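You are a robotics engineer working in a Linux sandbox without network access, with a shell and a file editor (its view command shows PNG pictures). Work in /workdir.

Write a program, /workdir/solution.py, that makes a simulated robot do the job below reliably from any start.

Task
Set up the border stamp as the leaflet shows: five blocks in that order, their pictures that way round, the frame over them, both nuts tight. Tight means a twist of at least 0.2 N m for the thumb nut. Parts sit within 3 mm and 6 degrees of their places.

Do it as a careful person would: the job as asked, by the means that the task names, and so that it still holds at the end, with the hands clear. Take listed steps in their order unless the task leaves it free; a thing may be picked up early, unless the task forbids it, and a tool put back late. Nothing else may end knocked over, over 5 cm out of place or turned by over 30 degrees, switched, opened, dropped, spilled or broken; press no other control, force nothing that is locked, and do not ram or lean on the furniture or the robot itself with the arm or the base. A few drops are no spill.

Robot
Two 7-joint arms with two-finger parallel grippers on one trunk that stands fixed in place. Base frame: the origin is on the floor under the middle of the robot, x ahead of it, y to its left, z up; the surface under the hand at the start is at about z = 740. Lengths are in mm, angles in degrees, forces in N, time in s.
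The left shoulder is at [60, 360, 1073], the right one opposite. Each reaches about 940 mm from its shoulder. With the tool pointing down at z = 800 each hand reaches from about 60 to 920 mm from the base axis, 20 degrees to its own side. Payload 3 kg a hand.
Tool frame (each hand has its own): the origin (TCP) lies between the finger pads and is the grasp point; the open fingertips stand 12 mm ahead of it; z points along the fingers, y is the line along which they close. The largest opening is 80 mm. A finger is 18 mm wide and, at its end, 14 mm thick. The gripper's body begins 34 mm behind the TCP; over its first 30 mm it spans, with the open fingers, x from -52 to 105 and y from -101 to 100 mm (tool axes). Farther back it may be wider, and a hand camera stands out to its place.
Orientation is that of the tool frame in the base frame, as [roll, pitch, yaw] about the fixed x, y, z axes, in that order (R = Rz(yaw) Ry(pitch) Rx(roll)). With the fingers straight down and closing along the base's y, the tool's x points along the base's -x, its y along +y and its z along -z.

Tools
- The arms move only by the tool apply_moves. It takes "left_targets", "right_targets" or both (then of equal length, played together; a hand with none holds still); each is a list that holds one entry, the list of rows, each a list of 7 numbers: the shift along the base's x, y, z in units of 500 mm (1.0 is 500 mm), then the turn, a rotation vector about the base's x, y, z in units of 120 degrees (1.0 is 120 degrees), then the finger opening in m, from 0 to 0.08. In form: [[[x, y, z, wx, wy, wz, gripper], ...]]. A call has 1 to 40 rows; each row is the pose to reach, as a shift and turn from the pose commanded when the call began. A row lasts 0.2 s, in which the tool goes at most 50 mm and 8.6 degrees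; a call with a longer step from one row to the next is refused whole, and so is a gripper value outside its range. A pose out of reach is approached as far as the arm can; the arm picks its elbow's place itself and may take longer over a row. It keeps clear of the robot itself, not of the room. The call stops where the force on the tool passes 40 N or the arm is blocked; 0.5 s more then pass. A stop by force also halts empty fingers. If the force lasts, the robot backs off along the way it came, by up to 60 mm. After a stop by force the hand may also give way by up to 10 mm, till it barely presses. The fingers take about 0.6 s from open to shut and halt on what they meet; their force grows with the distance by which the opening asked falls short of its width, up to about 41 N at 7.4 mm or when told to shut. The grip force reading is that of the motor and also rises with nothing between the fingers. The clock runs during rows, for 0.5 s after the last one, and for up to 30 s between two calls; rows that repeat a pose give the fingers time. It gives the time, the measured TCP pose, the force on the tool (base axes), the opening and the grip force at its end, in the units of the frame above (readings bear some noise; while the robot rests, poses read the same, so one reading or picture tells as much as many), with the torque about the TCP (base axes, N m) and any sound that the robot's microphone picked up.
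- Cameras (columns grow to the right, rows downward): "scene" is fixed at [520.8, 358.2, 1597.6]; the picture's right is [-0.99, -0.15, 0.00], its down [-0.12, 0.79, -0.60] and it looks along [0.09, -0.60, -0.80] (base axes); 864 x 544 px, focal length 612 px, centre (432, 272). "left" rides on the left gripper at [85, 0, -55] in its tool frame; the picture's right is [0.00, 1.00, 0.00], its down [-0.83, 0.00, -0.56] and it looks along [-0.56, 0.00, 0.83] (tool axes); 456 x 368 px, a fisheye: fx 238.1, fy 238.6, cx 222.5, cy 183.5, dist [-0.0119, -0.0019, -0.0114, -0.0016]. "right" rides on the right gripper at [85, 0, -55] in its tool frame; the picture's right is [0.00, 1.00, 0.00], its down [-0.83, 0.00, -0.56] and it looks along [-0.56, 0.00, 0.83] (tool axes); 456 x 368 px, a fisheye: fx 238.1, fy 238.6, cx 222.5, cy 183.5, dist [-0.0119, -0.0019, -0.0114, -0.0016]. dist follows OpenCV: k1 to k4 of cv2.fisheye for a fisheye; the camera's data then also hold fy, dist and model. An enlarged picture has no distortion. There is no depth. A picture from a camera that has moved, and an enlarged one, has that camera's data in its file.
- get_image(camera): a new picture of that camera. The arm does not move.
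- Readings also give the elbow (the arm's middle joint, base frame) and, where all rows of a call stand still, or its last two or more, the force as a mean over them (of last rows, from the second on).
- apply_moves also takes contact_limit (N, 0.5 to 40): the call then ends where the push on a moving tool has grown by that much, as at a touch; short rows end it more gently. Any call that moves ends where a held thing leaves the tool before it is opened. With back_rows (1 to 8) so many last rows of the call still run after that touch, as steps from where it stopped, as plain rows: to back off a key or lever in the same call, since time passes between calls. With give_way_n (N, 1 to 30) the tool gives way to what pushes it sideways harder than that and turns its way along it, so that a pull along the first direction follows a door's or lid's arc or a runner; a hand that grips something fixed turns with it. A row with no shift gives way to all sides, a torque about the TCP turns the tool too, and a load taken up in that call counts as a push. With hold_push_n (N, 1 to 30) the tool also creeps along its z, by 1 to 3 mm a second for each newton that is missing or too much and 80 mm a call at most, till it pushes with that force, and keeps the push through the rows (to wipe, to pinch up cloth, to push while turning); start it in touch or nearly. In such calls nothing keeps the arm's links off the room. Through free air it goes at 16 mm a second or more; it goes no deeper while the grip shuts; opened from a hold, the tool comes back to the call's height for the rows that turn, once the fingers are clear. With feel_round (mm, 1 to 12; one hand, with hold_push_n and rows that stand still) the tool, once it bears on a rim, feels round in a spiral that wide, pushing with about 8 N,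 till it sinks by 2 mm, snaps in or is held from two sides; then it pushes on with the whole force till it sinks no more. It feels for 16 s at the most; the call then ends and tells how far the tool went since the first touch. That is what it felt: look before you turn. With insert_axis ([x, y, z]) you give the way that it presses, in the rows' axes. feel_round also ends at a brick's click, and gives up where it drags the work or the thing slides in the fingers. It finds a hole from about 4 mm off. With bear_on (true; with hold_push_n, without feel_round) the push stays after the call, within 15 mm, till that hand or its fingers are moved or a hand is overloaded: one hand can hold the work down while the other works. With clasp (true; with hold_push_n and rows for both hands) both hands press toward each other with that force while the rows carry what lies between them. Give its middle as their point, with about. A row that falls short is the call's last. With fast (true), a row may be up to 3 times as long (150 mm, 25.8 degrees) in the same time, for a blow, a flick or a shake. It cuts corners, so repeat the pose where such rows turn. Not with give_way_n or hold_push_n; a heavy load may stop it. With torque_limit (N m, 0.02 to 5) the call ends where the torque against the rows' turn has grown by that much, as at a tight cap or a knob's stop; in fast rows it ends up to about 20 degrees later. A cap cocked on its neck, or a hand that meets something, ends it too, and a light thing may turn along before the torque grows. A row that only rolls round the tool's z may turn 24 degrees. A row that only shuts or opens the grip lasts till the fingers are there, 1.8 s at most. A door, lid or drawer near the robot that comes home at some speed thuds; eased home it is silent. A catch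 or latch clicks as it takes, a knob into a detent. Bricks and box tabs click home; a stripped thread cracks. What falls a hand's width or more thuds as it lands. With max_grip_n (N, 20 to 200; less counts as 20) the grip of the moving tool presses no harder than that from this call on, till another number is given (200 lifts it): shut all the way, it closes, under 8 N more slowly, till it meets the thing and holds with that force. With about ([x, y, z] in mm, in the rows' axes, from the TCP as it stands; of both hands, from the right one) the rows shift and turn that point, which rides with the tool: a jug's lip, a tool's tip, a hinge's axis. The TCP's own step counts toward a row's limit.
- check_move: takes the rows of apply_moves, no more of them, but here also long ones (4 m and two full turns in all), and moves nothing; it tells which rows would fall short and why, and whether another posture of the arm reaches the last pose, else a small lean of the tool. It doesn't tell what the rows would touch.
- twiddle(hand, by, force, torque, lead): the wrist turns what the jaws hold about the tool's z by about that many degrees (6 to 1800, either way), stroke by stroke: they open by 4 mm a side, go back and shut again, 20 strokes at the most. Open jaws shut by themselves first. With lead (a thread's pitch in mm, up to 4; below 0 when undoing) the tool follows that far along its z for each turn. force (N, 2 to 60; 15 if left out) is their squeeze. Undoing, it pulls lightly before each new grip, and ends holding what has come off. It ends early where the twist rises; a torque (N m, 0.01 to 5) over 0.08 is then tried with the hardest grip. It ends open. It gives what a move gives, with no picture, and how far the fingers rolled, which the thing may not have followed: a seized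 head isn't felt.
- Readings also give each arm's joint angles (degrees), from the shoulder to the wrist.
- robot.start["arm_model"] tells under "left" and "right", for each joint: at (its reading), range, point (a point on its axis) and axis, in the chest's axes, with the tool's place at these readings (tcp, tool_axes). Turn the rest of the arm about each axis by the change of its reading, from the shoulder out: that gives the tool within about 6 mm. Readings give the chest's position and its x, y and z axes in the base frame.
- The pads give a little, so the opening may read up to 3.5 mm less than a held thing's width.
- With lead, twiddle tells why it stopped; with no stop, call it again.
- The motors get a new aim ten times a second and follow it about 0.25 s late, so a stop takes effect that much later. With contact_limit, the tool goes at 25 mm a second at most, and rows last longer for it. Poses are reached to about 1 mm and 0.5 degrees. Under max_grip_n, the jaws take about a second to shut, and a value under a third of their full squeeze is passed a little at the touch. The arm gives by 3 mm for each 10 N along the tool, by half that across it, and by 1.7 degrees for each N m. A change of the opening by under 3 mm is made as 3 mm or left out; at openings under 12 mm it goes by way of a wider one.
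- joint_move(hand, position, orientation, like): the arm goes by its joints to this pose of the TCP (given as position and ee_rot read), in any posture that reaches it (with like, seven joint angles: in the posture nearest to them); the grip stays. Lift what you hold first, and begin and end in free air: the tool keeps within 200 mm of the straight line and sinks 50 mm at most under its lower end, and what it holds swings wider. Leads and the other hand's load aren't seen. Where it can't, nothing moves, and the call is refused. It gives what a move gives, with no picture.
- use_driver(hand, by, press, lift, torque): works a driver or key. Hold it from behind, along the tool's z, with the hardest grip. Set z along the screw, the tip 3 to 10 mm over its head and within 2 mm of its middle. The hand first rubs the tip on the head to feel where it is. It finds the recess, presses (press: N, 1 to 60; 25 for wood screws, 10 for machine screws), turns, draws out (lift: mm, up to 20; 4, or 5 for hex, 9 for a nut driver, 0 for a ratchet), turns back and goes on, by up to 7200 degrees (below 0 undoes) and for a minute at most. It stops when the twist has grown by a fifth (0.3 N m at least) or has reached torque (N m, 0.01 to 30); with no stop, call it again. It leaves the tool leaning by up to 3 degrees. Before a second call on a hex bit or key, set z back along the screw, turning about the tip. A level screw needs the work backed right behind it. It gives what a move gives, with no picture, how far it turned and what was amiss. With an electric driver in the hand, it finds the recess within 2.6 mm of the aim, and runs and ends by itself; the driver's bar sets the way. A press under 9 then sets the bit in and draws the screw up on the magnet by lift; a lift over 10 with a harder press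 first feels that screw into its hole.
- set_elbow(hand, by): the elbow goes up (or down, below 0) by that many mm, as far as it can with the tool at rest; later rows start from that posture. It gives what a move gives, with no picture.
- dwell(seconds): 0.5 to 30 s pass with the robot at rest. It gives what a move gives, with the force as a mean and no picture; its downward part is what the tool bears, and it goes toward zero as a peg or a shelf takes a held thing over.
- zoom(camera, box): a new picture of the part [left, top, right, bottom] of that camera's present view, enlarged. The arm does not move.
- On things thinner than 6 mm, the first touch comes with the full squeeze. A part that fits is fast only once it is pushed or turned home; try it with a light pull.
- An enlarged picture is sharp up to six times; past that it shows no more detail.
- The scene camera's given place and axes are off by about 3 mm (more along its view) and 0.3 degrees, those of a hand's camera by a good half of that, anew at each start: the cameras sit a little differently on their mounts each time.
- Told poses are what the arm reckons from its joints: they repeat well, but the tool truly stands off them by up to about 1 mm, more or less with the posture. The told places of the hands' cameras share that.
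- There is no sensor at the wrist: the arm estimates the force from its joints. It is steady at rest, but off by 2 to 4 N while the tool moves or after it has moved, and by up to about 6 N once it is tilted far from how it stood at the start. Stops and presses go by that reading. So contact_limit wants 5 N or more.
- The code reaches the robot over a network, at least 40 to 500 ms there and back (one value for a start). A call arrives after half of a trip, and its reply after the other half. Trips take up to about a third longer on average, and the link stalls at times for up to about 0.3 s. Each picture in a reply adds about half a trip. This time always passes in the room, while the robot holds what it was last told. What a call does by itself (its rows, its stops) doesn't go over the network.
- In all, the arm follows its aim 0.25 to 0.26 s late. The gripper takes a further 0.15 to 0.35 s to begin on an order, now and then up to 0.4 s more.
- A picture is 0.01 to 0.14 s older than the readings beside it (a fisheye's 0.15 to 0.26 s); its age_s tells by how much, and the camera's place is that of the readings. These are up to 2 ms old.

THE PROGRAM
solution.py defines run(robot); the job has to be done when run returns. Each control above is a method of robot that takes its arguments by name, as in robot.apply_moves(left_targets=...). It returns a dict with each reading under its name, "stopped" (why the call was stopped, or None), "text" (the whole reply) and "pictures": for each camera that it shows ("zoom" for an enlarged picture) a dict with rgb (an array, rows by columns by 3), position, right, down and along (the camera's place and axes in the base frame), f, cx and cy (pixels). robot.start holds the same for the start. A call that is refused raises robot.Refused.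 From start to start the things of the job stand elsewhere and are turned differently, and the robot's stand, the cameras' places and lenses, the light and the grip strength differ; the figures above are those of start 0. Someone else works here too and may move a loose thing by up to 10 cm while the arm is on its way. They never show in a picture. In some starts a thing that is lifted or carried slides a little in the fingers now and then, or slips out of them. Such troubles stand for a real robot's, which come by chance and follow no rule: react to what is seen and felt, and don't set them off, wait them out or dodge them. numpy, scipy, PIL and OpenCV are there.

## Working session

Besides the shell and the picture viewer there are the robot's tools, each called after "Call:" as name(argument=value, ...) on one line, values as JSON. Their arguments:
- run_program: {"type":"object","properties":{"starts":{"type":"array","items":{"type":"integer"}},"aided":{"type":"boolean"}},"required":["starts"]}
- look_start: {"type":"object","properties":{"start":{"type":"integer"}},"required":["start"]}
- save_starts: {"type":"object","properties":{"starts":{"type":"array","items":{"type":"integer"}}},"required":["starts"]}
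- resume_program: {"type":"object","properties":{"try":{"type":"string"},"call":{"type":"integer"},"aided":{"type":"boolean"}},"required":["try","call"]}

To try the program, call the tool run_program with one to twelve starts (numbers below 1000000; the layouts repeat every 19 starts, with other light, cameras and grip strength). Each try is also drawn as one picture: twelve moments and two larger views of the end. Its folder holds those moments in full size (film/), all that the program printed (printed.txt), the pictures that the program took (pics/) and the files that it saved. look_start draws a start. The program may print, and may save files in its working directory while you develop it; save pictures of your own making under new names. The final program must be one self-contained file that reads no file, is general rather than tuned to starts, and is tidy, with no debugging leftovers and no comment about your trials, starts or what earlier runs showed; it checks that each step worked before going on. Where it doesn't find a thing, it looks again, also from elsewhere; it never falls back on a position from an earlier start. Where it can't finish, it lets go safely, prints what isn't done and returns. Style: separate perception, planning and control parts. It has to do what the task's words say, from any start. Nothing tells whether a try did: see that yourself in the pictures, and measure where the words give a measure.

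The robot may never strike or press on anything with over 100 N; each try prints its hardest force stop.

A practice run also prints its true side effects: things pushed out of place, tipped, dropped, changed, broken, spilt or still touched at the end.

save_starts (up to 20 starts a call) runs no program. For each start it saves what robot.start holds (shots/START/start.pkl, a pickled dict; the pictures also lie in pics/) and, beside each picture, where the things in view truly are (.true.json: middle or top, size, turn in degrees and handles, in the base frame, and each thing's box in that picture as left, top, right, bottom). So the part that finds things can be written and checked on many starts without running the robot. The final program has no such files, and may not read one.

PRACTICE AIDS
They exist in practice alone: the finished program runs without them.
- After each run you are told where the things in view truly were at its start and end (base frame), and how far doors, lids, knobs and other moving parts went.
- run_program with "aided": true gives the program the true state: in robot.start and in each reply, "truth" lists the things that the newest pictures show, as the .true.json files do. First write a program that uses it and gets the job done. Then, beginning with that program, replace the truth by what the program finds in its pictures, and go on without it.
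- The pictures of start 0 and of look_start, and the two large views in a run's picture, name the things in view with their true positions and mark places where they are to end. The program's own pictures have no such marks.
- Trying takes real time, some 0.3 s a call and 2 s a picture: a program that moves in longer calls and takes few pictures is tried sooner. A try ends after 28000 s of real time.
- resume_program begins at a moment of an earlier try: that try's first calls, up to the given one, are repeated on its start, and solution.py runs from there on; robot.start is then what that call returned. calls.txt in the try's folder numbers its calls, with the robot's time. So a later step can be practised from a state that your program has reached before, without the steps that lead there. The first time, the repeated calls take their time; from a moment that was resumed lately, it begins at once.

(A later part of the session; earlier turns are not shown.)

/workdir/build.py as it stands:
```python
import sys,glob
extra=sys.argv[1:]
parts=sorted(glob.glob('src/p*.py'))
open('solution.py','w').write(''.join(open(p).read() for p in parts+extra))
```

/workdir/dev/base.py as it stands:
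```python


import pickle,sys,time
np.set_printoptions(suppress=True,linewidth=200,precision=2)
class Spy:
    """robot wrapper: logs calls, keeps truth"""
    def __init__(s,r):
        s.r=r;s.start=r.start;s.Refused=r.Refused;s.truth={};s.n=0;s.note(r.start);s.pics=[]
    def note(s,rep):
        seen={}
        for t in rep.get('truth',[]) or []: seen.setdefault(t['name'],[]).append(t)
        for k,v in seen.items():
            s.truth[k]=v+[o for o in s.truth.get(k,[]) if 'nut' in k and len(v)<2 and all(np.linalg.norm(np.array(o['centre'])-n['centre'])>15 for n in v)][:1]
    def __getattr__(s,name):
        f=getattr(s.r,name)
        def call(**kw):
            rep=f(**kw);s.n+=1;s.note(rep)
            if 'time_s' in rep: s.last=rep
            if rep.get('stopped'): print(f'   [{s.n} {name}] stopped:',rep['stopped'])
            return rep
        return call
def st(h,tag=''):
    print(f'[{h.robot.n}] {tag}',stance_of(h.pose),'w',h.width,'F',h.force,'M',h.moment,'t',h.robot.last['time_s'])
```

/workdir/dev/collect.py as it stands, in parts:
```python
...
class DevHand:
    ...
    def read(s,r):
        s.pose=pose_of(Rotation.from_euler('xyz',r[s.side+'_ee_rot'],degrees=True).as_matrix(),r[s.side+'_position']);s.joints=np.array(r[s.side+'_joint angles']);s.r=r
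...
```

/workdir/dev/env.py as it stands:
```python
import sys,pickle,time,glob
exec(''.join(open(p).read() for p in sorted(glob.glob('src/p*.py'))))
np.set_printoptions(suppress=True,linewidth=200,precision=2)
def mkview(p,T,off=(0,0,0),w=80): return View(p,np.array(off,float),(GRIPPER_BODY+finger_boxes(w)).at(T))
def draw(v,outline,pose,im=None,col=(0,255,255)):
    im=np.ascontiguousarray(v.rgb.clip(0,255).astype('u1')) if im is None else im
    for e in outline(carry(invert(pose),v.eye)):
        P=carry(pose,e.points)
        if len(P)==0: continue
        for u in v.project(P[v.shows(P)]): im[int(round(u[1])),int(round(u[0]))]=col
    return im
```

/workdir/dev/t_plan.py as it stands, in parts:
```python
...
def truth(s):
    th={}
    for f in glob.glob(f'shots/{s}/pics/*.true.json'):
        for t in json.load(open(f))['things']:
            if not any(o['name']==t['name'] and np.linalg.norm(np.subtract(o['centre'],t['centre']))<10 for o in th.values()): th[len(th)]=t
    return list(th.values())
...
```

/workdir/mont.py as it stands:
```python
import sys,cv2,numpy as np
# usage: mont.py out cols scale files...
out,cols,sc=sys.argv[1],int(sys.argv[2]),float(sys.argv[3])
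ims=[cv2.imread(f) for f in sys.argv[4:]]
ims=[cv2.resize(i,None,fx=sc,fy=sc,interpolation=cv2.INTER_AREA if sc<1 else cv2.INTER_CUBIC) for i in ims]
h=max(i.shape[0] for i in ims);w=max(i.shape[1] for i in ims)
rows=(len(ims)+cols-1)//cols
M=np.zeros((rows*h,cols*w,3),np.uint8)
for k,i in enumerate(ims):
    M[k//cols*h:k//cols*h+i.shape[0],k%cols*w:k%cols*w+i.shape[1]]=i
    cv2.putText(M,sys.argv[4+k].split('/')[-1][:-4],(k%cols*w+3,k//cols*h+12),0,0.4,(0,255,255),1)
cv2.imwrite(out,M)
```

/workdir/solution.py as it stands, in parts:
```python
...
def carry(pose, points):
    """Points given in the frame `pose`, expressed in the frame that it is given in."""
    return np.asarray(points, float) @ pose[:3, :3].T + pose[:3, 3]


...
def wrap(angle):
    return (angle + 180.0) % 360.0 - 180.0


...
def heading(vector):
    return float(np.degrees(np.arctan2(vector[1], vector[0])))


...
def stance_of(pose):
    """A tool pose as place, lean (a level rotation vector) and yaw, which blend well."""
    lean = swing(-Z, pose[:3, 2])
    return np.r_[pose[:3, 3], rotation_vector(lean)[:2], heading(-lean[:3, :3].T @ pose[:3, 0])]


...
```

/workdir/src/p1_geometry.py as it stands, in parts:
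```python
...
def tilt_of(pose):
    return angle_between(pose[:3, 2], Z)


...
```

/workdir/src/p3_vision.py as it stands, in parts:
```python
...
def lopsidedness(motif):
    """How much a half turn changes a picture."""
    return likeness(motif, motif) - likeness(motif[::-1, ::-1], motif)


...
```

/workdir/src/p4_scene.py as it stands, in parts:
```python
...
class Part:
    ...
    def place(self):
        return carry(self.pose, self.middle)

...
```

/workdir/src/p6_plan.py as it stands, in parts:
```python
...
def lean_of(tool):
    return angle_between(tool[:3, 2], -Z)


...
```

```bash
                                       (9, 6, 4, 2, 1, 0.5, 0.5), tilt_spread=1)
                if fit.support > 0.6:
                    views.append(view)
                    fits.append(fit)
        enough = len(fits) >= (3 if first else 1)
        found = camera_offset(views, fits, None if first else scene.holder[:3, 3]) if enough else None
        if found is not None:
            hand.camera_offset, hand.calibrated = hand.camera_offset + found[0], True
            if first:
                scene.note_holder(pose_of(fits[-1].pose[:3, :3], found[1]))
        return found is not None

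    def read_leaflet(self):
        """Finds the leaflet and makes out the parts that it asks for; returns the wide views taken."""
        scene = self.scene
        views = list(self._wide_views(self._on_table(self.WIDE_SPOTS), yaws=range(-45, 46, 15)))
        for more in itertools.chain([[]], ([view] for view in self._wide_views(self._on_table(self.MORE_SPOTS[::-1])))):
            views += more
            guess = spot_leaflet(views)
            fit = None if guess is None else fit_outline(views, leaflet_outline, guess, (10, 6, 3, 2), 3, 20)
            if fit is not None and fit.support > 0.45:
                scene.leaflet = fit.pose
                row = self._read_top_view()
                if row is not None:
                    scene.list_parts(row)
                    return views
        raise Mishap("the leaflet cannot be read")

    def _read_top_view(self):
        leaflet = self.scene.leaflet
        panel, facing = carry(leaflet, (*LEAFLET_TOP_VIEW, 0)), heading(-leaflet[:3, 2])
        for yaw, distance, elevation in ((0, 200, 45), (20, 180, 55), (-20, 230, 40)):
            hand = self._aim(panel, distance, elevation=elevation, yaws=[facing + yaw, facing + yaw + 10])
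            row = None if hand is None else read_row(hand.zoom(panel, 150), leaflet)
            if row is not None:
                return row
        return None

    def survey(self, views):
        """Looks closely at every part that these views show."""
        for part in self.scene.parts:
            taken = [other.hint for other in self.scene.twins_of(part) if other.hint is not None]
            part.hint = next(iter(self._candidates(part, views, taken)), None)
        for part in sorted((part for part in self.scene.parts if part.hint is not None), key=lambda part: part.hint[1]):
            self.inspect(part, part.hint)

    def _candidates(self, part, views, taken):
        """The places where these views may show the part, the likeliest first."""
        places = list(taken)
        for score, place in sorted(part.spot(views), key=lambda found: -found[0]):
            if score > 0.2 and all(np.linalg.norm((place - other)[:2]) > 25 for other in places):
                places.append(place)
        return places[len(taken):]

    def _recognise(self, part, views, place):
        """Fits a part to close views, from the pose where it is expected if that will do; notes what it finds."""
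        fit = None if part.pose is None else part.refine(views, part.pose)
        if fit is None or fit.support < 0.75:
            fit = part.locate(views, place)
            if fit is None:
                return False
            part.oriented = part.reversible
        middle = carry(fit.pose, part.middle)
        if not -5 < middle[2] - TABLE_Z < 130 or any(
                other.sure and np.linalg.norm(other.place - middle) < 12 for other in self.scene.twins_of(part)):
            return False
        part.note(fit.pose, views)
        return True

    def inspect(self, part, place, eyes=None):
        """Looks closely for a part near a place, from other sides than `eyes`; tells whether it is there."""
        eyes, views = [] if eyes is None else eyes, []
        for _ in range(3):
            if self._aim(place, self.CLOSE, without=[part], earlier=eyes) is None:
                break
            views.append(self._zoom(place, part.field, part))
            eyes.append(views[-1].eye)
            if not self._recognise(part, views, place):
                break
            if not part.wants_another_look(views):
                break
            place = part.place
        return part.sure

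    def find(self, part):
        """Looks for a part, first where it is thought to be and then all over the table."""
        start = self.scene.holder[:3, 3] if part.hint is None else part.hint
        eyes = []
        if part.hint is not None and self.inspect(part, part.hint, eyes):
            return
        part.pose = None
        points = [np.r_[start[:2], TABLE_Z]] + sorted(self._on_table(self.WIDE_SPOTS + self.MORE_SPOTS),
                                                      key=lambda point: np.linalg.norm(point - start))
        for yaws in (range(-180, 180, 15), range(60, 150, 15), range(-135, -45, 15)):
            tried = [other.place for other in self.scene.twins_of(part) if other.sure]
            for view in self._wide_views(points, yaws=yaws):
                for place in self._candidates(part, [view], tried)[:2]:
                    tried.append(place)
                    eyes = []
                    if self.inspect(part, place, eyes) or self.inspect(part, place, eyes):
                        return
        raise Unfinished(f"the {part.name} is nowhere to be seen")

    def look_again(self, part):
        """Looks at a part from where the hand is, and raises a Mishap if it is not where it was."""
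        before = part.pose
        part.sure = False
        if not self._recognise(part, [self._zoom(part.place, part.field, part)], part.place):
            raise Mishap(f"the {part.name} is not where it was")
        part.pose = min((part.pose @ symmetry for symmetry in part.symmetries), key=lambda pose: pose_gap(pose, before)[1])
        distance, angle = pose_gap(part.pose @ shift(*part.middle), before @ shift(*part.middle))
        if distance > 4.0 or angle > 8.0:
            raise Mishap(f"the {part.name} lies otherwise than it did")

    def measure_load(self):
        """Sees how the load lies in the fingers; returns by how much that has changed."""
        mover, part = self.mover, self.mover.load
        expected = mover.hand.pose @ mover.held
        views = [mover.hand.zoom(*part.in_hand_field(expected, mover.hand.pose))]
        fit = part.refine(views, expected)
        if fit.support < 0.7:
            fit = max(fit, part.relocate(views, expected), key=lambda fit: fit.support)
        if fit.support < 0.55:
            raise Mishap(f"the {part.name} cannot be made out in the fingers")
        part.pose, mover.held = fit.pose, invert(mover.hand.pose) @ fit.pose
        return pose_gap(fit.pose, expected)

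    def measure_holder(self, point):
        """Brings the holder's pose up to date from a picture of the part round a point."""
        view = self._zoom(point, 170)
        for reaches, spread in (((2, 1, 0.5, 0.5), 2.0), ((9, 6, 4, 2, 1, 0.5, 0.5), 10.0)):
            fit = self._fit_holder(view, self.scene.holder, reaches, tilt_spread=0.2, place_spread=spread)
            if fit.support > 0.65:
                self.scene.note_holder(fit.pose)
                return fit.pose
        raise Mishap("the holder cannot be made out")

    def measure_stud(self, nut):
        """The holder's pose as the stud for this nut shows it."""
        tip = self.scene.holder @ shift(nut.seat[0, 3], 0, STUD_HEIGHT)
        view = self.mover.hand.zoom(tip[:3, 3], 50, nut.boxes())
        for reaches, spread in (((2, 1, 0.5, 0.4), 1.0), ((5, 3, 2, 1, 0.5, 0.4), 3.0)):
            fit = fit_outline([view], stud_outline, tip, reaches, 0.1, spread)
            if fit.support > 0.6:
                return shift(*(fit.pose - tip)[:3, 3]) @ self.scene.holder
        raise Mishap("the stud cannot be made out")

    def confirm(self, part):
        """Looks whether a part is in its seat, from where the hand is and then from elsewhere."""
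        part.sure = False
        seen = self._recognise(part, [self._zoom(part.place, part.field, part)], part.place)
        if not (seen and part.is_in_seat(self.scene.holder)):
            part.sure = False
            self.find(part)
        part.seated = part.is_in_seat(self.scene.holder)


# ======================================================================================
# The job
# ======================================================================================

class Job:
    """Brings the parts to their seats in the leaflet's order and tightens the nuts."""

    ATTEMPTS = 14
    TORQUE = 0.45  # N m; well over what is asked, since the arm only estimates it

    def __init__(self, robot):
        self.robot, self.scene = robot, Scene()
        self.mover = Mover(robot, self.scene)
        self.lookout = Lookout(robot, self.scene, self.mover)
        self.planner = Planner(self.scene, {side: hand.arm for side, hand in self.mover.hands.items()})

    def carry_out(self):
        scene, lookout = self.scene, self.lookout
        self.insist("find the holder", lookout.find_holder)
        views = self.insist("read the leaflet", lookout.read_leaflet)
        self.insist("look over the parts", lookout.survey, views)
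        for part in scene.parts:
            if not part.sure and part.seat is not None:
                self.insist(f"find the {part.name}", lookout.find, part)
        scene.share_out_studs()
        self.make_room()
        self.seat_all(scene.blocks_in_row())
        self.seat_all([scene.frame])
        for nut in scene.nuts + scene.nuts:
            nut.tight = False
            self.repeat_until(lambda: nut.tight, f"tighten the {nut.name}", self.work_on_nut, nut)

    def insist(self, what, action, *arguments):
        """Repeats an action until it passes without a mishap, and returns what it gives."""
        for _ in range(4):
            try:
                return action(*arguments)
            except (Mishap, self.robot.Refused) as mishap:
                self.recover(mishap)
        raise Unfinished(f"could not {what}")

    def repeat_until(self, done, what, action, *arguments):
        for _ in range(self.ATTEMPTS):
            if done():
                return
            try:
                action(*arguments)
            except (Mishap, self.robot.Refused) as mishap:
                self.recover(mishap)
        if not done():
            raise Unfinished(f"could not {what}")

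    def recover(self, mishap):
        """Frees the hand after a mishap."""
        print(f"Trying again, as {mishap}.")
        mover = self.mover
        for _ in range(3):
            try:
                mover.rise()
                mover.check_load()
                if mover.load is None:
                    return
                self.lay_down(None, mover.load.width + 15)
            except (Mishap, self.robot.Refused) as again:
                print(f"Trying again, as {again}.")
        if mover.load is not None:
            raise Unfinished(f"could not put the {mover.load.name} down")

    def make_room(self):
        """Lays aside the parts that the hand could not get at once the earlier ones are seated."""
        parts = [part for part in self.scene.parts if part.seat is not None]
        for k, part in enumerate(parts):
            self.insist(f"lay the {part.name} aside", self.lay_aside_if_need_be, part, parts[:k])

    def lay_aside_if_need_be(self, part, earlier):
        self.look_around(part)
        if self.planner.would_be_shut_in(part, earlier):
            step = self.planner.step_aside(part)
            if step is not None:
                self.perform(part, step)

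    def seat_all(self, parts):
        for _ in range(3):
            for part in parts:
                self.repeat_until(lambda: part.seated, f"seat the {part.name}", self.advance, part)
            if all(part.seated for part in parts):
                return
        raise Unfinished("the parts do not stay in their seats")

    def look_around(self, part):
        """Makes sure of a part's pose, and of those of its neighbours."""
        if not part.sure:
            self.lookout.find(part)
        for other in self.scene.parts:
            if not other.sure and other.hint is not None and np.linalg.norm(other.hint - part.place) < 160:
                if other.seat is not None:
                    self.lookout.find(other)
                    other.seated = other.is_in_seat(self.scene.holder)
                elif not self.lookout.inspect(other, other.hint):
                    other.pose = other.hint = None

    def advance(self, part):
        """Takes a part one step nearer to its seat."""
        self.look_around(part)
        part.seated = part.is_in_seat(self.scene.holder)
        if part.seated:
            return
        step = self.planner.next_step(part)
        if step is None:
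            neighbour = self.planner.neighbour_in_the_way(part)
            step = None if neighbour is None else self.planner.step_aside(neighbour)
            if step is None:
                part.sure = False
                self.planner.barred.clear()
                raise Mishap(f"the hand cannot get at the {part.name}")
            part = neighbour
        self.perform(part, step)

    def perform(self, part, step):
        mover, lookout = self.mover, self.lookout
        if not mover.hands[step.side].calibrated:
            lookout.calibrate(step.side)
        hand = mover.use(step.side)
        hand.opening = step.opening
        mover.travel(part.pose @ step.grasp.tool @ shift(z=-APPROACH))
        lookout.look_again(part)
        tool = part.pose @ step.grasp.tool
        try:
            mover.reach_for(tool)
            mover.pick_up(part, step.opening)
        except Mishap:
            part.sure = False
            self.planner.barred.append(tool)
            raise
        lookout.measure_load()
        if step.rest is None:
            self.insert(part)
        else:
            self.lay_down(step.rest, step.opening)

    def lay_down(self, rest, opening):
        """Puts the load on the table, at the planned pose if that still suits the way it is held."""
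        mover, part, side = self.mover, self.mover.load, self.mover.hand.side
        for _ in range(3):
            rest = self.planner.rest_as_held(side, part, mover.held, opening, rest)
            if rest is None:
                raise Mishap(f"there is no place for the {part.name}")
            mover.travel(shift(z=LIFT) @ rest @ invert(mover.held))
            if max(self.lookout.measure_load()) < 3.0:
                break
        tool = rest @ invert(mover.held)
        if mover.lower_to(tool, start=6, step=1.5) > 4.0:
            self.planner.barred.append(tool)
            raise Mishap(f"the {part.name} met something above the table")
        mover.let_go(opening)
        part.expect(part.settled(part.pose))

    def insert(self, part):
        """Puts the load into its seat, lets go and looks at the result."""
        mover, lookout, hand = self.mover, self.lookout, self.mover.hand
        for attempt in range(4):
            seat = self.planner.seat_for(hand.side, part, mover.held, self.scene.fixtures())
            if seat is None:
                raise Mishap(f"the {part.name} cannot be seated as it lies in the fingers")
            standoff = shift(*self.scene.holder[:3, :3] @ part.standoff) @ seat
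            mover.travel(shift(z=35) @ standoff @ invert(mover.held))
            if max(lookout.measure_load()) > 4.0:
                continue
            hover = standoff @ invert(mover.held)
            if hand.ease_to(hover, step=5) > 3.0:
                mover.rise()
                continue
            hand.settle(hover)
            mover.check_load()
            lookout.measure_load()
            holder = (lookout.measure_stud(part) if isinstance(part, Nut)
                      else lookout.measure_holder(carry(seat, part.holder_sight)))
            seat = part.nearest_seat(holder, seat)
            tool = seat @ invert(mover.held)
            high = mover.lower_to(tool, start=part.entry + 4)
            if 2.5 < high < part.entry + 2.5 and attempt:
                hand.feel_for_hole(2.0)
                mover.check_load()
                high = hand.pose[2, 3] - tool[2, 3]
            if high < 2.5:
                mover.let_go(part.width + 12)
                part.expect(seat)
                lookout.confirm(part)
                return
            hand.glide(shift(z=part.entry + 15) @ hand.pose, step=8)
            mover.check_load()
        raise Mishap(f"the {part.name} does not go into its seat")

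    def work_on_nut(self, nut):
        """Puts a nut on its stud or, if it is there, gives it a spell of turning."""
        if not (nut.seated and nut.sure):
            self.advance(nut)
            return
        mover, holder = self.mover, self.scene.holder
        hand = mover.use("right")
        hand.opening = nut.width + 15
        tool = shift(*nut.pose[:3, 3] + 18.5 * Z) @ turn(Z, heading(holder[:3, 0]) + 180) @ DOWN
        mover.travel(tool @ shift(z=-APPROACH))
        self.lookout.look_again(nut)
        tool[:3, 3] = nut.pose[:3, 3] + 18.5 * Z
        mover.reach_for(tool)
        nut.sure = False
        came_tight = hand.twiddle(1800, self.TORQUE)
        nut.expect(shift(*hand.pose[:2, 3], max(hand.pose[2, 3] - 17.5, HOLDER_Z + FRAME_SIZE[2])))
        mover.let_go(hand.width)
        self.lookout.find(nut)
        nut.seated = nut.is_in_seat(holder)
        nut.tight = came_tight and nut.seated and nut.height_over_frame(holder) < 1.5

    def stand_clear(self):
        """Lets go of what is still held, as low as can be, and takes the hands away."""
        mover = self.mover
        try:
            if mover.load is not None:
                mover.hand.ease_to(shift(z=TABLE_Z - mover.hand.pose[2, 3]) @ mover.hand.pose, push=5)
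                mover.let_go(mover.load.width + 15)
            mover.rise()
            mover.park()
        except (Mishap, self.robot.Refused) as mishap:
            print(f"The hand stays where it is, as {mishap}.")

    def left_to_do(self):
        if not self.scene.parts:
            return ["no part is set up"]
        return ([f"the {part.name} is not in its place" for part in self.scene.parts
                 if part.seat is not None and not part.seated]
                + [f"the {nut.name} is not tight" for nut in self.scene.nuts if not nut.tight])


def run(robot):
    job = Job(robot)
    try:
        job.carry_out()
    except Unfinished as reason:
        print(f"Giving up: {reason}.")
    job.stand_clear()
    left = job.left_to_do()
    print("Not done: " + "; ".join(left) + "." if left else "The stamp is set up and both nuts are tight.")
EOF
python3 - <<'EOF'
p='src/p4_scene.py';s=open(p).read()
s='''

# ======================================================================================
# Perception: what is known of each thing
# ======================================================================================

class Part:
    """A loose thing. `pose` is how it is thought to lie; `seat` is its place in the holder's frame."""

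    reversible = True   # whether it may be seated either way round
    level_within = 5.0  # a smaller tilt is taken to be an error of sight

    def __init__(self, name, seat=None):
        self.name, self.seat = name, seat
        self.pose = self.hint = None  # the hint is where to look for it first
        self.sure = False             # whether it has been seen closely since it last moved
        self.oriented = self.reversible
        self.seated = False

    @property
    def place(self):
        return carry(self.pose, self.middle)

    def boxes(self):
        return self.shape.at(self.pose)

    def seats(self, holder):
        return [holder @ self.seat @ symmetry for symmetry in self.symmetries]

    def nearest_seat(self, holder, pose):
        return min(self.seats(holder), key=lambda seat: pose_gap(seat, pose)[1])

    def settled(self, pose):
        """The pose that it falls into when it is let go on the table."""
        ups = [attitude[2, :3] for attitude in self.attitudes]
        up = max(ups, key=lambda up: up @ pose[2, :3])
        turned = turned_in_place(pose @ shift(*self.middle), swing(pose[:3, :3] @ up, Z)) @ shift(*-self.middle)
        return shift(z=TABLE_Z - self.shape.at(turned).lowest()) @ turned

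    def expect(self, pose):
        self.pose, self.hint, self.sure = pose, carry(pose, self.middle), False

    def note(self, pose, views):
        """Takes in a pose that was fitted to these views."""
        self.expect(levelled(pose, self.middle) if tilt_of(pose) < self.level_within else pose)
        self.sure = True

    def wants_another_look(self, views):
        return not views[-1].covers(self.boxes().corners()).all()

    def in_hand_field(self, pose, tool):
        """The middle and the width of a picture that shows how it lies in the fingers."""
        return carry(pose, self.middle), 0.85 * self.field

    def relocate(self, views, expected):
        """A fit from scratch, the same way round as the expected pose."""
        fit = self.locate(views, carry(expected, self.middle))
        if fit is None:
            return Fit(expected, 0.0)
        return Fit(min((fit.pose @ alike for alike in self.lookalikes), key=lambda pose: pose_gap(pose, expected)[1]),
                   fit.support)

    def is_in_seat(self, holder):
        distance, angle = pose_gap(self.pose, self.nearest_seat(holder, self.pose))
        return self.oriented and distance < 2.5 and angle < self.level_within + 0.5


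class Block(Part):
    shape, middle, width, field = BLOCK, BLOCK_MIDDLE, BLOCK_WIDTH, 100.0
    entry, standoff, holder_sight = POCKET_DEPTH, (0.0, 0.0, POCKET_DEPTH + 12), (0.0, 0.0, POCKET_DEPTH)
    attitudes = [np.eye(4), turn(Y, 92), turn(Y, -92), turn(X, 98), turn(X, -98)]
    lookalikes = [np.eye(4), turn(Z, 180)]

    def __init__(self, colour, motif=None, pocket=None):
        self.reversible = motif is None or lopsidedness(motif) < 0.035
        super().__init__(f"{colour} block",
                         None if pocket is None else shift(POCKET_XS[pocket], 0, -POCKET_DEPTH))
        self.colour, self.motif, self.pocket = colour, motif, pocket
        self.symmetries = self.lookalikes if self.reversible else [np.eye(4)]

    def spot(self, views):
        return [found for view in views for found in spot_blocks(view, self.colour, TABLE_Z + 24)]

    def locate(self, views, near):
        return locate_block(views, self.colour, near)

    def refine(self, views, pose):
        return fit_outline(views, block_outline(self.colour), pose, (3, 2, 1, 0.5, 0.5))

    def note(self, pose, views):
        if not self.reversible:
            score = max((way_round(view, pose, self.motif) for view in views), key=abs)
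            if abs(score) > 0.35 * lopsidedness(self.motif):
                pose, self.oriented = pose @ turn(Z, 0 if score > 0 else 180), True
        super().note(pose, views)

    def wants_another_look(self, views):
        return (super().wants_another_look(views) or (not self.oriented and tilt_of(self.pose) < 45)
                or (len(views) < 2 and tilt_of(self.pose) > 1))


class Nut(Part):
    shape, middle, width, field = NUT, NUT_HEIGHT / 2 * Z, 25.6, 80.0
    entry, standoff = STUD_PLAIN_END, (0.0, 0.0, STUD_PLAIN_END + 25)
    attitudes = [np.eye(4), turn(X, 180)]
    symmetries = lookalikes = [turn(Z, angle) for angle in np.arange(NUT_FLUTES) * 360 / NUT_FLUTES]

    def __init__(self):
        super().__init__("nut", shift(z=STUD_HEIGHT - STUD_PLAIN_END))
        self.tight = False

    def spot(self, views):
        return [found for view in views for found in spot_nuts(view, TABLE_Z + 18)]

    def locate(self, views, near):
        return locate_nut(views, near)

    def refine(self, views, pose):
        return refine_nut(views, pose, tilt_spread=3.0)

    def wants_another_look(self, views):
        return super().wants_another_look(views) or len(views) < 2

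    def height_over_frame(self, holder):
        return carry(invert(holder), self.pose[:3, 3])[2] - FRAME_SEAT_Z - FRAME_SIZE[2]

    def is_in_seat(self, holder):
        offset = carry(invert(holder @ self.seat), self.pose[:3, 3])
        return (np.hypot(*offset[:2]) < 3.0 and offset[2] < 2.5 and tilt_of(self.pose) < 10
                and self.height_over_frame(holder) > -2.5)


class Frame(Part):
    shape, middle, width, field = FRAME, FRAME_SIZE[2] / 2 * Z, FRAME_SIZE[1], 300.0
    entry = BLOCK_TOP + BLOCK_RELIEF - POCKET_DEPTH
    standoff, holder_sight = (0.0, -50.0, entry + 18), (0.0, 0.0, 0.0)
    attitudes = [np.eye(4)]
    symmetries = lookalikes = [np.eye(4), turn(Z, 180)]
    level_within = 1.0

    def __init__(self):
        super().__init__("frame", shift(z=FRAME_SEAT_Z))

    def spot(self, views):
        poses = (spot_frame(views, TABLE_Z + height) for height in (22, 7, 57))
        return [(1.0, pose[:3, 3]) for pose in itertools.islice((p for p in poses if p is not None), 1)]

    def locate(self, views, near):
        return locate_frame(views)

    def refine(self, views, pose):
        return fit_outline(views, frame_outline, pose, (3, 2, 1, 0.5, 0.5))

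    def wants_another_look(self, views):
        return views[-1].covers(self.boxes().corners()).mean() < 0.5

    def in_hand_field(self, pose, tool):
        return carry(pose, self.middle) + 55 * tool[:3, 0], 130.0


class Scene:
    """The holder, the leaflet and the parts, and the room that they leave."""

    GROUND_GIVE = 2.0  # the ground is modelled this much too low, as fingertips may come close to it

    def __init__(self):
        self.holder = self.leaflet = self.frame = None
        self.parts, self.nuts = [], []

    def list_parts(self, row):
        """Sets up the parts in the order of their use, and the spare blocks after them."""
        self.frame, self.nuts = Frame(), [Nut() for _ in STUD_XS]
        self.parts = [Block(colour, motif, pocket) for pocket, (colour, motif) in enumerate(row)]
        self.parts += [self.frame, *self.nuts] + [Block(colour) for colour in COLOURS if colour not in dict(row)]

    def share_out_studs(self):
        """Gives each nut the stud on its own side."""
        nuts = sorted(self.nuts, key=lambda nut: carry(invert(self.holder), nut.place)[0])
        for nut, x, side in zip(nuts, STUD_XS, ("left", "right")):
            nut.name, nut.seat[0, 3] = f"{side} nut", x

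    def twins_of(self, part):
        return [nut for nut in self.nuts if nut is not part] if part in self.nuts else []

    def blocks_in_row(self):
        return [part for part in self.parts if isinstance(part, Block) and part.seat is not None]

    def empty_pockets(self):
        taken = [block.pocket for block in self.blocks_in_row() if block.seated]
        return [pocket for pocket in range(len(POCKET_XS)) if pocket not in taken]

    def note_holder(self, pose):
        """Takes in the holder's pose; the parts seated in it go with it."""
        pose = shift(*pose[:2, 3], HOLDER_Z) @ turn(Z, heading(pose[:3, 0]))
        for part in self.parts:
            if part.seated:
                part.pose = pose @ invert(self.holder) @ part.pose
        self.holder = pose

    def note_fall(self, part):
        """Takes in that a part has fallen from where it was, and may have hit others."""
        part.hint, part.pose, part.sure = np.r_[part.place[:2], TABLE_Z + 20], None, False
        for other in self.parts:
            if other.pose is not None and np.linalg.norm((other.place - part.hint)[:2]) < 120:
                other.sure = False

    def fixtures(self):
        """The table, the board with the holder, the leaflet and the bounds of the work place."""
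        boxes = Boxes.spanning((250, 1500, -1200, 1200, TABLE_Z - 100, TABLE_Z - self.GROUND_GIVE))
        if self.holder is None:
            return boxes + Boxes.spanning((800, 1500, -1200, 1200, TABLE_Z, TABLE_Z + 200))
        length, width, top = MAT_SIZE[0] / 2 + 3, MAT_SIZE[1] / 2 + 3, TABLE_Z + MAT_SIZE[2] - HOLDER_Z
        board = HOLDER + FRAME_RESTS + Boxes.spanning(
            (-length, length, -width, width, top - 20, top - self.GROUND_GIVE), (575, 700, -600, 600, -100, 700))
        leaflet = (LEAFLET.at(self.leaflet) if self.leaflet is not None else
                   Boxes.spanning((-500, 500, 0, 297, -60, 0)).at(self.holder @ shift(0, 120, -53) @ turn(X, 63)))
        return boxes + board.at(self.holder) + leaflet

    def _part_boxes(self, without, seated=()):
        boxes = Boxes()
        for part in self.parts:
            if part in seated:
                boxes += part.shape.at(self.holder @ part.seat)
            elif part.pose is not None and part not in without:
                boxes += part.boxes()
        return boxes

    def obstacles(self, without=(), seated=()):
        """Everything but the parts `without`, with the parts `seated` taken to be in their seats."""
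        return self.fixtures() + self._part_boxes(without, seated)

    def screens(self, without):
        """What may hide a part, or the holder if `without` names none, from a camera."""
        return self._part_boxes(without) + (HOLDER.at(self.holder) if any(without) else Boxes())
'''
open(p,'w').write(s)
p='src/p6_plan.py';s=open(p).read()
s=s.replace("def plan_view(arm, pose, point, distance, obstacles, elevation=60.0, earlier=(), size=12.0):","def plan_view(arm, pose, point, distance, obstacles, elevation=60.0, earlier=(), yaws=range(-180, 180, 15)):")
s=s.replace("            range(-180, 180, 15), ((0, 20)","            yaws, ((0, 20)")
s=s.replace("point + size * CORNERS * (1, 1, 0.4), size)","point + CORNERS * (12, 12, 5), 12)")
s=s.replace("part_width(part) + 12","part.width + 12")
s=s.replace("turns = (-12, 12) if part.oriented else (-12, 12, 168, 192)","turns = (-12, 0, 12) if part.oriented else (-12, 0, 12, 168, 180, 192)")
s=s[:s.index("    def any_rest(")]+'''    def rest_as_held(self, side, part, held, opening, planned):
        """A pose on the table for the part in the hand, like the planned one if there is any."""
        obstacles = self.scene.obstacles(without=[part])
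        attitudes = part.attitudes
        if planned is not None:
            tool = planned @ invert(held)
            if (finger_boxes(opening).at(tool).lowest() > TABLE_Z - 1.0
                    and self.spare_room(tool, opening, obstacles) > -1.5 and self.reaches(side, tool, obstacles)):
                return planned
            attitudes = sorted(attitudes, key=lambda attitude: -attitude[2, :3] @ planned[2, :3])
        rests = (self.rest_for(side, part, held, opening, attitude, part.pose, obstacles) for attitude in attitudes)
        return next((rest for rest in rests if rest is not None), None)
'''
s=s.replace("    width: float\n    cost","    cost").replace('''    def openings(self):
        return self.width + 15, self.width + 7

''','').replace("    seats: bool       # whether the part can be put into its seat when held so\n\n\n","    seats: bool       # whether the part can be put into its seat when held so\n\n\n")
s=s.replace("Grasp(tool, BLOCK_WIDTH, ","Grasp(tool, ").replace("Grasp(tool, 25.6, ","Grasp(tool, ").replace("Grasp(tool, FRAME_SIZE[1], ","Grasp(tool, ")
s=s.replace("for opening in grasp.openings()]","for opening in (part.width + 15, part.width + 7)]").replace("(grasp.openings()[0] - opening)","(part.width + 15 - opening)")
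open(p,'w').write(s)
EOF
sed -n 36,62p src/p6_plan.py
```

```text
# Planning: grasps and the steps that bring a part to its seat
# ======================================================================================

APPROACH = 50.0  # the straight way along the fingers to a grasp and back
LIFT = 55.0


@dataclass(eq=False)
class Grasp:
    tool: np.ndarray  # the tool's pose in the part's frame
    cost: float
    seats: bool       # whether the part can be put into its seat when held so


@dataclass
class Step:
    """One pick and place; the part goes to `rest` on the table, or into its seat if that is None."""
    side: str
    grasp: Grasp
    opening: float
    rest: np.ndarray | None = None


@cache
def grasps_of(kind):
    grasps = []
    if kind is Block:
```

```bash
cd /workdir && cat > dev/trace.py <<'EOF'


import traceback
_LOG=None;_R=None
def log(*a):
    print(f'[{_R.n} p{_R.pics} t{_R.last["time_s"]:.0f}]',*a,file=_LOG)
def _terr(part):
    key=part.name.split()[0] if isinstance(part,Block) else 'thumb' if isinstance(part,Nut) else 'clamp'
    ts=[t for k,v in _R.truth.items() if k.startswith(key) for t in v]
    if not ts or part.pose is None: return ''
    c=carry(part.pose,part.middle+(0.6*Z if isinstance(part,Block) else 0));t=min(ts,key=lambda t:np.linalg.norm(c-t['centre']))
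    return f"err{(c-t['centre']).round(1)} yaw{wrap(heading(part.pose[:3,0])-t['yaw']):.0f} tilt{tilt_of(part.pose):.0f}/{t['tilt']}"
def _wrap(cls,name,after=None,before=None):
    f=getattr(cls,name)
    def g(self,*a,**k):
        if before: before(self,*a,**k)
        r=f(self,*a,**k)
        if after: after(self,r,*a,**k)
        return r
    setattr(cls,name,g)
_sup=[]
for _c in (Block,Nut,Frame):
    _wrap(_c,'refine',lambda s,r,*a:_sup.append(f'r{r.support:.2f}'))
    _wrap(_c,'locate',lambda s,r,*a:_sup.append('l-' if r is None else f'l{r.support:.2f}'))
def _s():
    t=' '.join(_sup);_sup.clear();return t
_wrap(Lookout,'_recognise',lambda s,r,part,views,place:log(' see',part.name,len(views),_s(),*((part.place.round(),_terr(part),'' if part.oriented else 'unoriented') if r else ('NOT at',place.round()))))
_wrap(Lookout,'measure_load',lambda s,r:log(' load',_s(),np.round(r,1),_terr(s.mover.load),'w',s.mover.hand.width))
_wrap(Lookout,'_fit_holder',lambda s,r,*a,**k:log(' holder',f'{r.support:.2f}',r.pose[:3,3].round(1),f'{heading(r.pose[:3,0]):.1f}'))
_wrap(Lookout,'measure_stud',lambda s,r,n:log(' stud',(r-s.scene.holder)[:3,3].round(1)))
_wrap(Lookout,'calibrate',lambda s,r,side:log('calib',side,r,s.mover.hands[side].camera_offset))
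_wrap(Lookout,'_read_top_view',lambda s,r:log('leaflet',s.scene.leaflet[:3,3].round(),f'{heading(s.scene.leaflet[:3,0]):.0f}',r and [(c,round(lopsidedness(m),2)) for c,m in r]))
_wrap(Mover,'lower_to',lambda s,r,*a,**k:log(f' lowered {r:.1f}'))
_wrap(Mover,'pick_up',lambda s,r,*a:log(' picked w',s.hand.width))
_wrap(Hand,'feel_for_hole',lambda s,r,*a:log(' feel',[l for l in _R.last['text'].split('\n') if not l.startswith(('left','right','chest','truth','time'))][:4]))
_wrap(Hand,'twiddle',lambda s,r,*a:log(' twiddle',r,stance_of(s.pose).round(1),[l for l in _R.last['text'].split('\n') if not l.startswith(('left','right','chest','truth','time'))][:4]))
def _dump(job,tag):
    d=dict(holder=job.scene.holder,leaflet=job.scene.leaflet,parts=[(type(p).__name__,dict(p.__dict__)) for p in job.scene.parts],offsets={k:h.camera_offset for k,h in job.mover.hands.items()},start={k:v for k,v in job.robot.start.items() if k not in('pictures',)})
    pickle.dump(d,open(f'scene_{tag}.pkl','wb'))
_wrap(Job,'make_room',before=lambda s:_dump(s,'survey'))
_wrap(Job,'recover',before=lambda s,m:(log('MISHAP',m),_dump(s,_R.n)))
_wrap(Job,'perform',before=lambda s,part,st:log('STEP',part.name,st.side,f'lean{lean_of(part.pose@st.grasp.tool):.0f} open{st.opening:.0f}','seat' if st.rest is None else f'rest{carry(st.rest,part.middle).round()} tilt{tilt_of(st.rest):.0f}'))
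_run=run
def run(robot):
    global _LOG,_R
    _LOG=open('out.txt','w',buffering=1);_R=Spy(robot);_R.last=robot.start;t0=time.time()
    try: _run(_R)
    except Exception: traceback.print_exc(file=sys.stdout)
    log('END',f'real {time.time()-t0:.0f}s')
EOF
python3 - <<'EOF'
p='dev/base.py';s=open(p).read()
s=s.replace("s.pics=[]","s.pics=0").replace("rep=f(**kw);s.n+=1;s.note(rep)","rep=f(**kw);s.n+=1;s.note(rep);s.pics+=len(rep.get('pictures') or {})")
s=s.replace("if rep.get('stopped'): print(f'   [{s.n} {name}] stopped:',rep['stopped'])","if rep.get('stopped') and 'contact_limit' not in kw or rep.get('sound'): log('   stopped:',name,rep.get('stopped'),rep.get('sound') or '')")
s=s[:s.index('def st(h')]
open(p,'w').write(s)
EOF
python3 build.py dev/base.py dev/trace.py && python3 -c "import solution" && python3 -m pyflakes solution.py 2>&1 | head
```

```text
python3.13: No module named pyflakes
```

Call:
run_program(starts=[0], aided=true)

```text
start 0: the program ran to its end; ended at 328 s after 222 calls; force stops 0; side effects: none; picture: runs/018_start0/film.png
truly, at the start (base frame, mm): orange carrot block middle [732.0, -254.0, 767.0], turned -67.0 degrees; yellow flower block middle [755.0, -51.0, 767.0], turned 174.0 degrees; pink rabbit block middle [669.0, -468.0, 767.0], turned -167.0 degrees; blue egg block middle [666.0, 19.0, 767.0], turned 66.0 degrees; red heart block middle [744.0, 77.0, 767.0], turned -151.0 degrees; clamp frame middle [566.0, -149.0, 759.0], turned -90.0 degrees; thumb nut middle [547.0, 72.0, 754.0], turned -133.0 degrees; thumb nut middle [765.0, -402.0, 754.0], turned 77.0 degrees; green star block middle [653.0, -329.0, 767.0], turned -90.0 degrees; stamp holder middle [648.0, -149.0, 779.0], turned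 -90.0 degrees; stamp kit board middle [648.0, -149.0, 763.0], turned -90.0 degrees
truly, at the end (base frame, mm): orange carrot block middle [647.0, -97.0, 805.0], turned -90.0 degrees; yellow flower block middle [647.0, -122.0, 805.0], turned -90.0 degrees; pink rabbit block middle [648.0, -148.0, 805.0], turned -90.0 degrees; blue egg block middle [461.0, -350.0, 760.0], turned -151.0 degrees; red heart block middle [744.0, 77.0, 767.0], turned -151.0 degrees; clamp frame middle [463.0, -149.0, 743.0], turned -90.0 degrees; thumb nut middle [547.0, 72.0, 754.0], turned -133.0 degrees; thumb nut middle [765.0, -402.0, 754.0], turned 77.0 degrees; green star block middle [653.0, -329.0, 767.0], turned -90.0 degrees
Trying again, as the hand cannot get at the yellow block.
Trying again, as the yellow block is not where it was.
Trying again, as the blue block cannot be seated as it lies in the fingers.
Trying again, as the blue block met something above the table.
Trying again, as the blue block met something above the table.
Trying again, as the blue block met something above the table.
Giving up: could not put the blue block down.
Not done: the blue block is not in its place; the red block is not in its place; the frame is not in its place; the left nut is not in its place; the right nut is not in its place; the left nut is not tight; the right nut is not tight.
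```

```bash
cd /workdir && cat runs/018_start0/out.txt | cut -c1-200
```

```text
[5 p2 t8]  holder 0.95 [ 649.7 -147.4  791.6] -89.9
[7 p3 t10]  holder 0.91 [ 649.3 -148.9  791.9] -89.9
[9 p4 t14]  holder 0.92 [ 648.3 -146.8  791.7] -90.0
[11 p5 t17]  holder 0.95 [ 647.2 -147.5  792.1] -90.0
[11 p5 t17] calib right True [-0.34 -0.51 -1.51]
[19 p9 t28] leaflet [865. -99. 743.] -95 [('orange', 0.09), ('yellow', 0.0), ('pink', 0.17), ('blue', 0.07), ('red', 0.34)]
[21 p10 t38]  see pink block 1 l1.00 [ 669. -466.  766.] err[-0.1  1.6 -0.7] yaw-1 tilt0/0 
[23 p11 t40]  see nut 1 l0.97 [ 765. -401.  755.] err[-0.2  0.7  1.3] yaw-60 tilt0/0 
[25 p12 t44]  see nut 2 r0.96 [ 766. -401.  754.] err[ 0.8  0.9 -0.2] yaw-30 tilt0/0 
[27 p13 t46]  see green block 1 l1.00 [ 654. -329.  767.] err[0.8 0.1 0.1] yaw-180 tilt0/0 
[29 p14 t48]  see orange block 1 l1.00 [ 733. -253.  767.] err[1.  0.7 0.2] yaw-0 tilt0/0 
[31 p15 t50]  see yellow block 1 l0.75 [698. -87. 736.] err[  7.8  15.3 -30.8] yaw-7 tilt28/0 
[33 p16 t53]  see yellow block 2 r0.31 l- NOT at [698. -87. 736.]
[35 p17 t56]  see blue block 1 l1.00 [666.  19. 767.] err[-0.1 -0.2  0.5] yaw0 tilt0/0 
[37 p18 t58]  see nut 1 l0.97 [547.  72. 755.] err[-0.1 -0.   1.1] yaw150 tilt0/0 
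[39 p19 t62]  see nut 2 r0.97 [547.  73. 754.] err[ 0.2  0.9 -0.2] yaw150 tilt0/0 
[41 p20 t64]  see red block 1 l1.00 [745.  78. 767.] err[1.1 0.8 0.9] yaw-1 tilt0/0 
[45 p22 t71]  see frame 1 l1.00 [ 566. -148.  759.] err[0.5 0.8 0.3] yaw0 tilt0/0 
[45 p22 t71] STEP frame right lean0 open59 rest[ 463. -148.  742.] tilt0
[47 p23 t76]  see frame 1 r0.99 [ 567. -148.  760.] err[0.5 1.3 0.8] yaw0 tilt0/0 
[54 p23 t87]  picked w 43.0
[55 p24 t87]  load r1.00 [1.1 0.7] err[ 0.6  1.5 -0.5] yaw0 tilt0/0 w 43.0
[57 p25 t88]  load r1.00 [0.3 0.2] err[0.3 1.4 0. ] yaw0 tilt0/0 w 43.0
[62 p25 t96]  lowered -0.3
[64 p25 t100] STEP orange block right lean0 open35 seat
[66 p26 t104]  see orange block 1 r1.00 [ 733. -253.  766.] err[ 0.8  0.6 -0.1] yaw-0 tilt0/0 
[73 p26 t114]  picked w 19.6
[74 p27 t114]  load r0.83 [1.2 1.6] err[ 0.3  1.2 -0.1] yaw-1 tilt1/0 w 19.6
[76 p28 t116]  load r0.87 [0.4 0.9] err[ 0.3  0.8 -0.3] yaw0 tilt1/1 w 19.6
[81 p29 t122]  load r0.83 [0.7 1.1] err[ 1.   0.8 -1.1] yaw0 tilt1/1 w 19.6
[82 p30 t122]  holder 0.92 [ 648.5 -147.6  792.7] -89.9
[87 p30 t130]  lowered -0.2
[90 p31 t133]  see orange block 1 r1.00 [648. -96. 804.] err[-0.1  0.8 -0.6] yaw-0 tilt0/0 
[90 p31 t133] MISHAP the hand cannot get at the yellow block
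[93 p32 t139]  see yellow block 1 r0.00 l1.00 [ 691. -102.  767.] err[0.8 0.7 0.4] yaw-180 tilt0/0 
[93 p32 t139] STEP yellow block right lean0 open35 seat
[96 p33 t147]  see yellow block 1 r0.00 l- NOT at [ 691. -102.  767.]
[96 p33 t147] MISHAP the yellow block is not where it was
[99 p34 t151]  see yellow block 1 r0.96 [ 690. -102.  766.] err[-0.3  1.  -0.4] yaw-180 tilt0/0 
[99 p34 t151] STEP yellow block right lean0 open35 seat
[101 p35 t155]  see yellow block 1 r1.00 [ 689. -102.  766.] err[-0.6  1.1 -0.2] yaw-180 tilt0/0 
[108 p35 t165]  picked w 19.1
[109 p36 t165]  load r0.95 [1.3 5.9] err[ 1.2 -0.1 -1.6] yaw-179 tilt6/0 w 19.1
[111 p37 t170]  load r0.88 [1.  5.9] err[ 0.8  0.2 -0.8] yaw180 tilt6/6 w 19.1
[113 p38 t171]  load r0.86 [0.5 0.2] err[ 0.8  0.2 -0.2] yaw-180 tilt0/0 w 19.1
[118 p39 t177]  load r0.85 [0.4 0.9] err[ 0.6  0.5 -0.4] yaw-180 tilt1/0 w 19.1
[119 p40 t177]  holder 0.91 [ 648.2 -148.   792.8] -89.8
[124 p40 t184]  lowered 0.1
[127 p41 t188]  see yellow block 1 r0.99 [ 649. -123.  806.] err[ 0.6 -1.3  1.1] yaw180 tilt0/0 
[127 p41 t188] STEP pink block right lean0 open35 seat
[129 p42 t191]  see pink block 1 r1.00 [ 669. -467.  767.] err[0.4 0.9 0.1] yaw-0 tilt0/0 
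[136 p42 t202]  picked w 19.3
[137 p43 t202]  load r0.98 [1.2 0.7] err[ 1.1  0.8 -0.9] yaw0 tilt1/0 w 19.3
[139 p44 t206]  load r0.98 [1.3 0.6] err[ 0.7  0.2 -0.6] yaw0 tilt1/2 w 19.3
[144 p45 t212]  load r0.96 [0.6 0. ] err[ 0.4  0.4 -0.2] yaw0 tilt0/1 w 19.6
[145 p46 t212]  holder 0.79 [ 648.4 -147.5  792.8] -89.8
[150 p46 t219]  lowered 0.2
[153 p47 t222]  see pink block 1 r1.00 [ 648. -147.  804.] err[ 0.3  1.2 -0.7] yaw-0 tilt0/0 
[153 p47 t222] STEP blue block right lean10 open35 rest[463.  52. 759.] tilt0
[155 p48 t226]  see blue block 1 r1.00 [666.  19. 767.] err[0.2 0.  0.7] yaw0 tilt0/0 
[162 p48 t237]  picked w 19.6
[163 p49 t237]  load r0.85 [2.1 0.4] err[ 0.  -0.3  0. ] yaw0 tilt0/0 w 19.6
[165 p50 t239]  load r0.99 [0.6 0.3] err[ 0.   0.6 -1. ] yaw-0 tilt0/0 w 19.6
[170 p50 t247]  lowered -0.4
[174 p51 t252]  see blue block 1 r1.00 [462.  52. 760.] err[-0.6  0.1  0.6] yaw0 tilt0/0 
[174 p51 t252] STEP blue block right lean0 open35 seat
[177 p52 t259]  see blue block 1 r0.99 [463.  53. 759.] err[ 0.4  1.  -0.8] yaw-0 tilt0/0 
[184 p52 t270]  picked w 19.3
[185 p53 t270]  load r0.91 [0.8 0.7] err[ 0.1  0.1 -0.2] yaw-0 tilt1/0 w 19.3
[188 p54 t276]  load r0.64 l0.70 [ 32.6 148.4] err[-2.  -4.3 -7.9] yaw-83 tilt143/0 w 19.3
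[188 p54 t276] MISHAP the blue block cannot be seated as it lies in the fingers
[191 p55 t280]  load r0.33 l0.81 [37.7 98. ] err[-0.8 17.2 -6.2] yaw-66 tilt16/31 w 19.3
[194 p56 t286]  load r0.65 l0.84 [10.1 95.7] err[-2.3 -5.7  2.4] yaw13 tilt26/43 w 19.6
[196 p57 t288]  load r0.83 [1.  1.4] err[-2.2 -6.2  2.4] yaw-0 tilt1/28 w 19.3
[201 p57 t295]  lowered 4.9
[204 p58 t300]  load r0.87 [0.3 1.4] err[-3.9 -5.   1.7] yaw0 tilt2/29 w 19.6
[209 p58 t307]  lowered 4.6
[212 p59 t312]  load r0.87 [0.4 0.2] err[-5.3 -2.7  2.1] yaw0 tilt0/28 w 19.6
[217 p59 t319]  lowered 4.5
[222 p59 t328] END real 657s
```

```bash
cd /workdir && ls runs/018_start0/pics | head -8; ls runs/018_start0/pics | wc -l; cd runs/018_start0/pics; f=$(ls *.png | sed -n '15p;33p;36p;53,59p'); echo $f; python3 /workdir/mont.py /workdir/tmp.png 5 0.7 $f
```

```text
000_left.json
000_left.png
000_right.json
000_right.png
000_scene.json
000_scene.png
004_right.json
004_right.png
124
031_zoom.png 100_zoom.png 117_zoom.png 194_zoom.png 204_zoom.png 208_zoom.png 216_zoom.png 220_zoom.png 223_zoom.png 226_zoom.png
```

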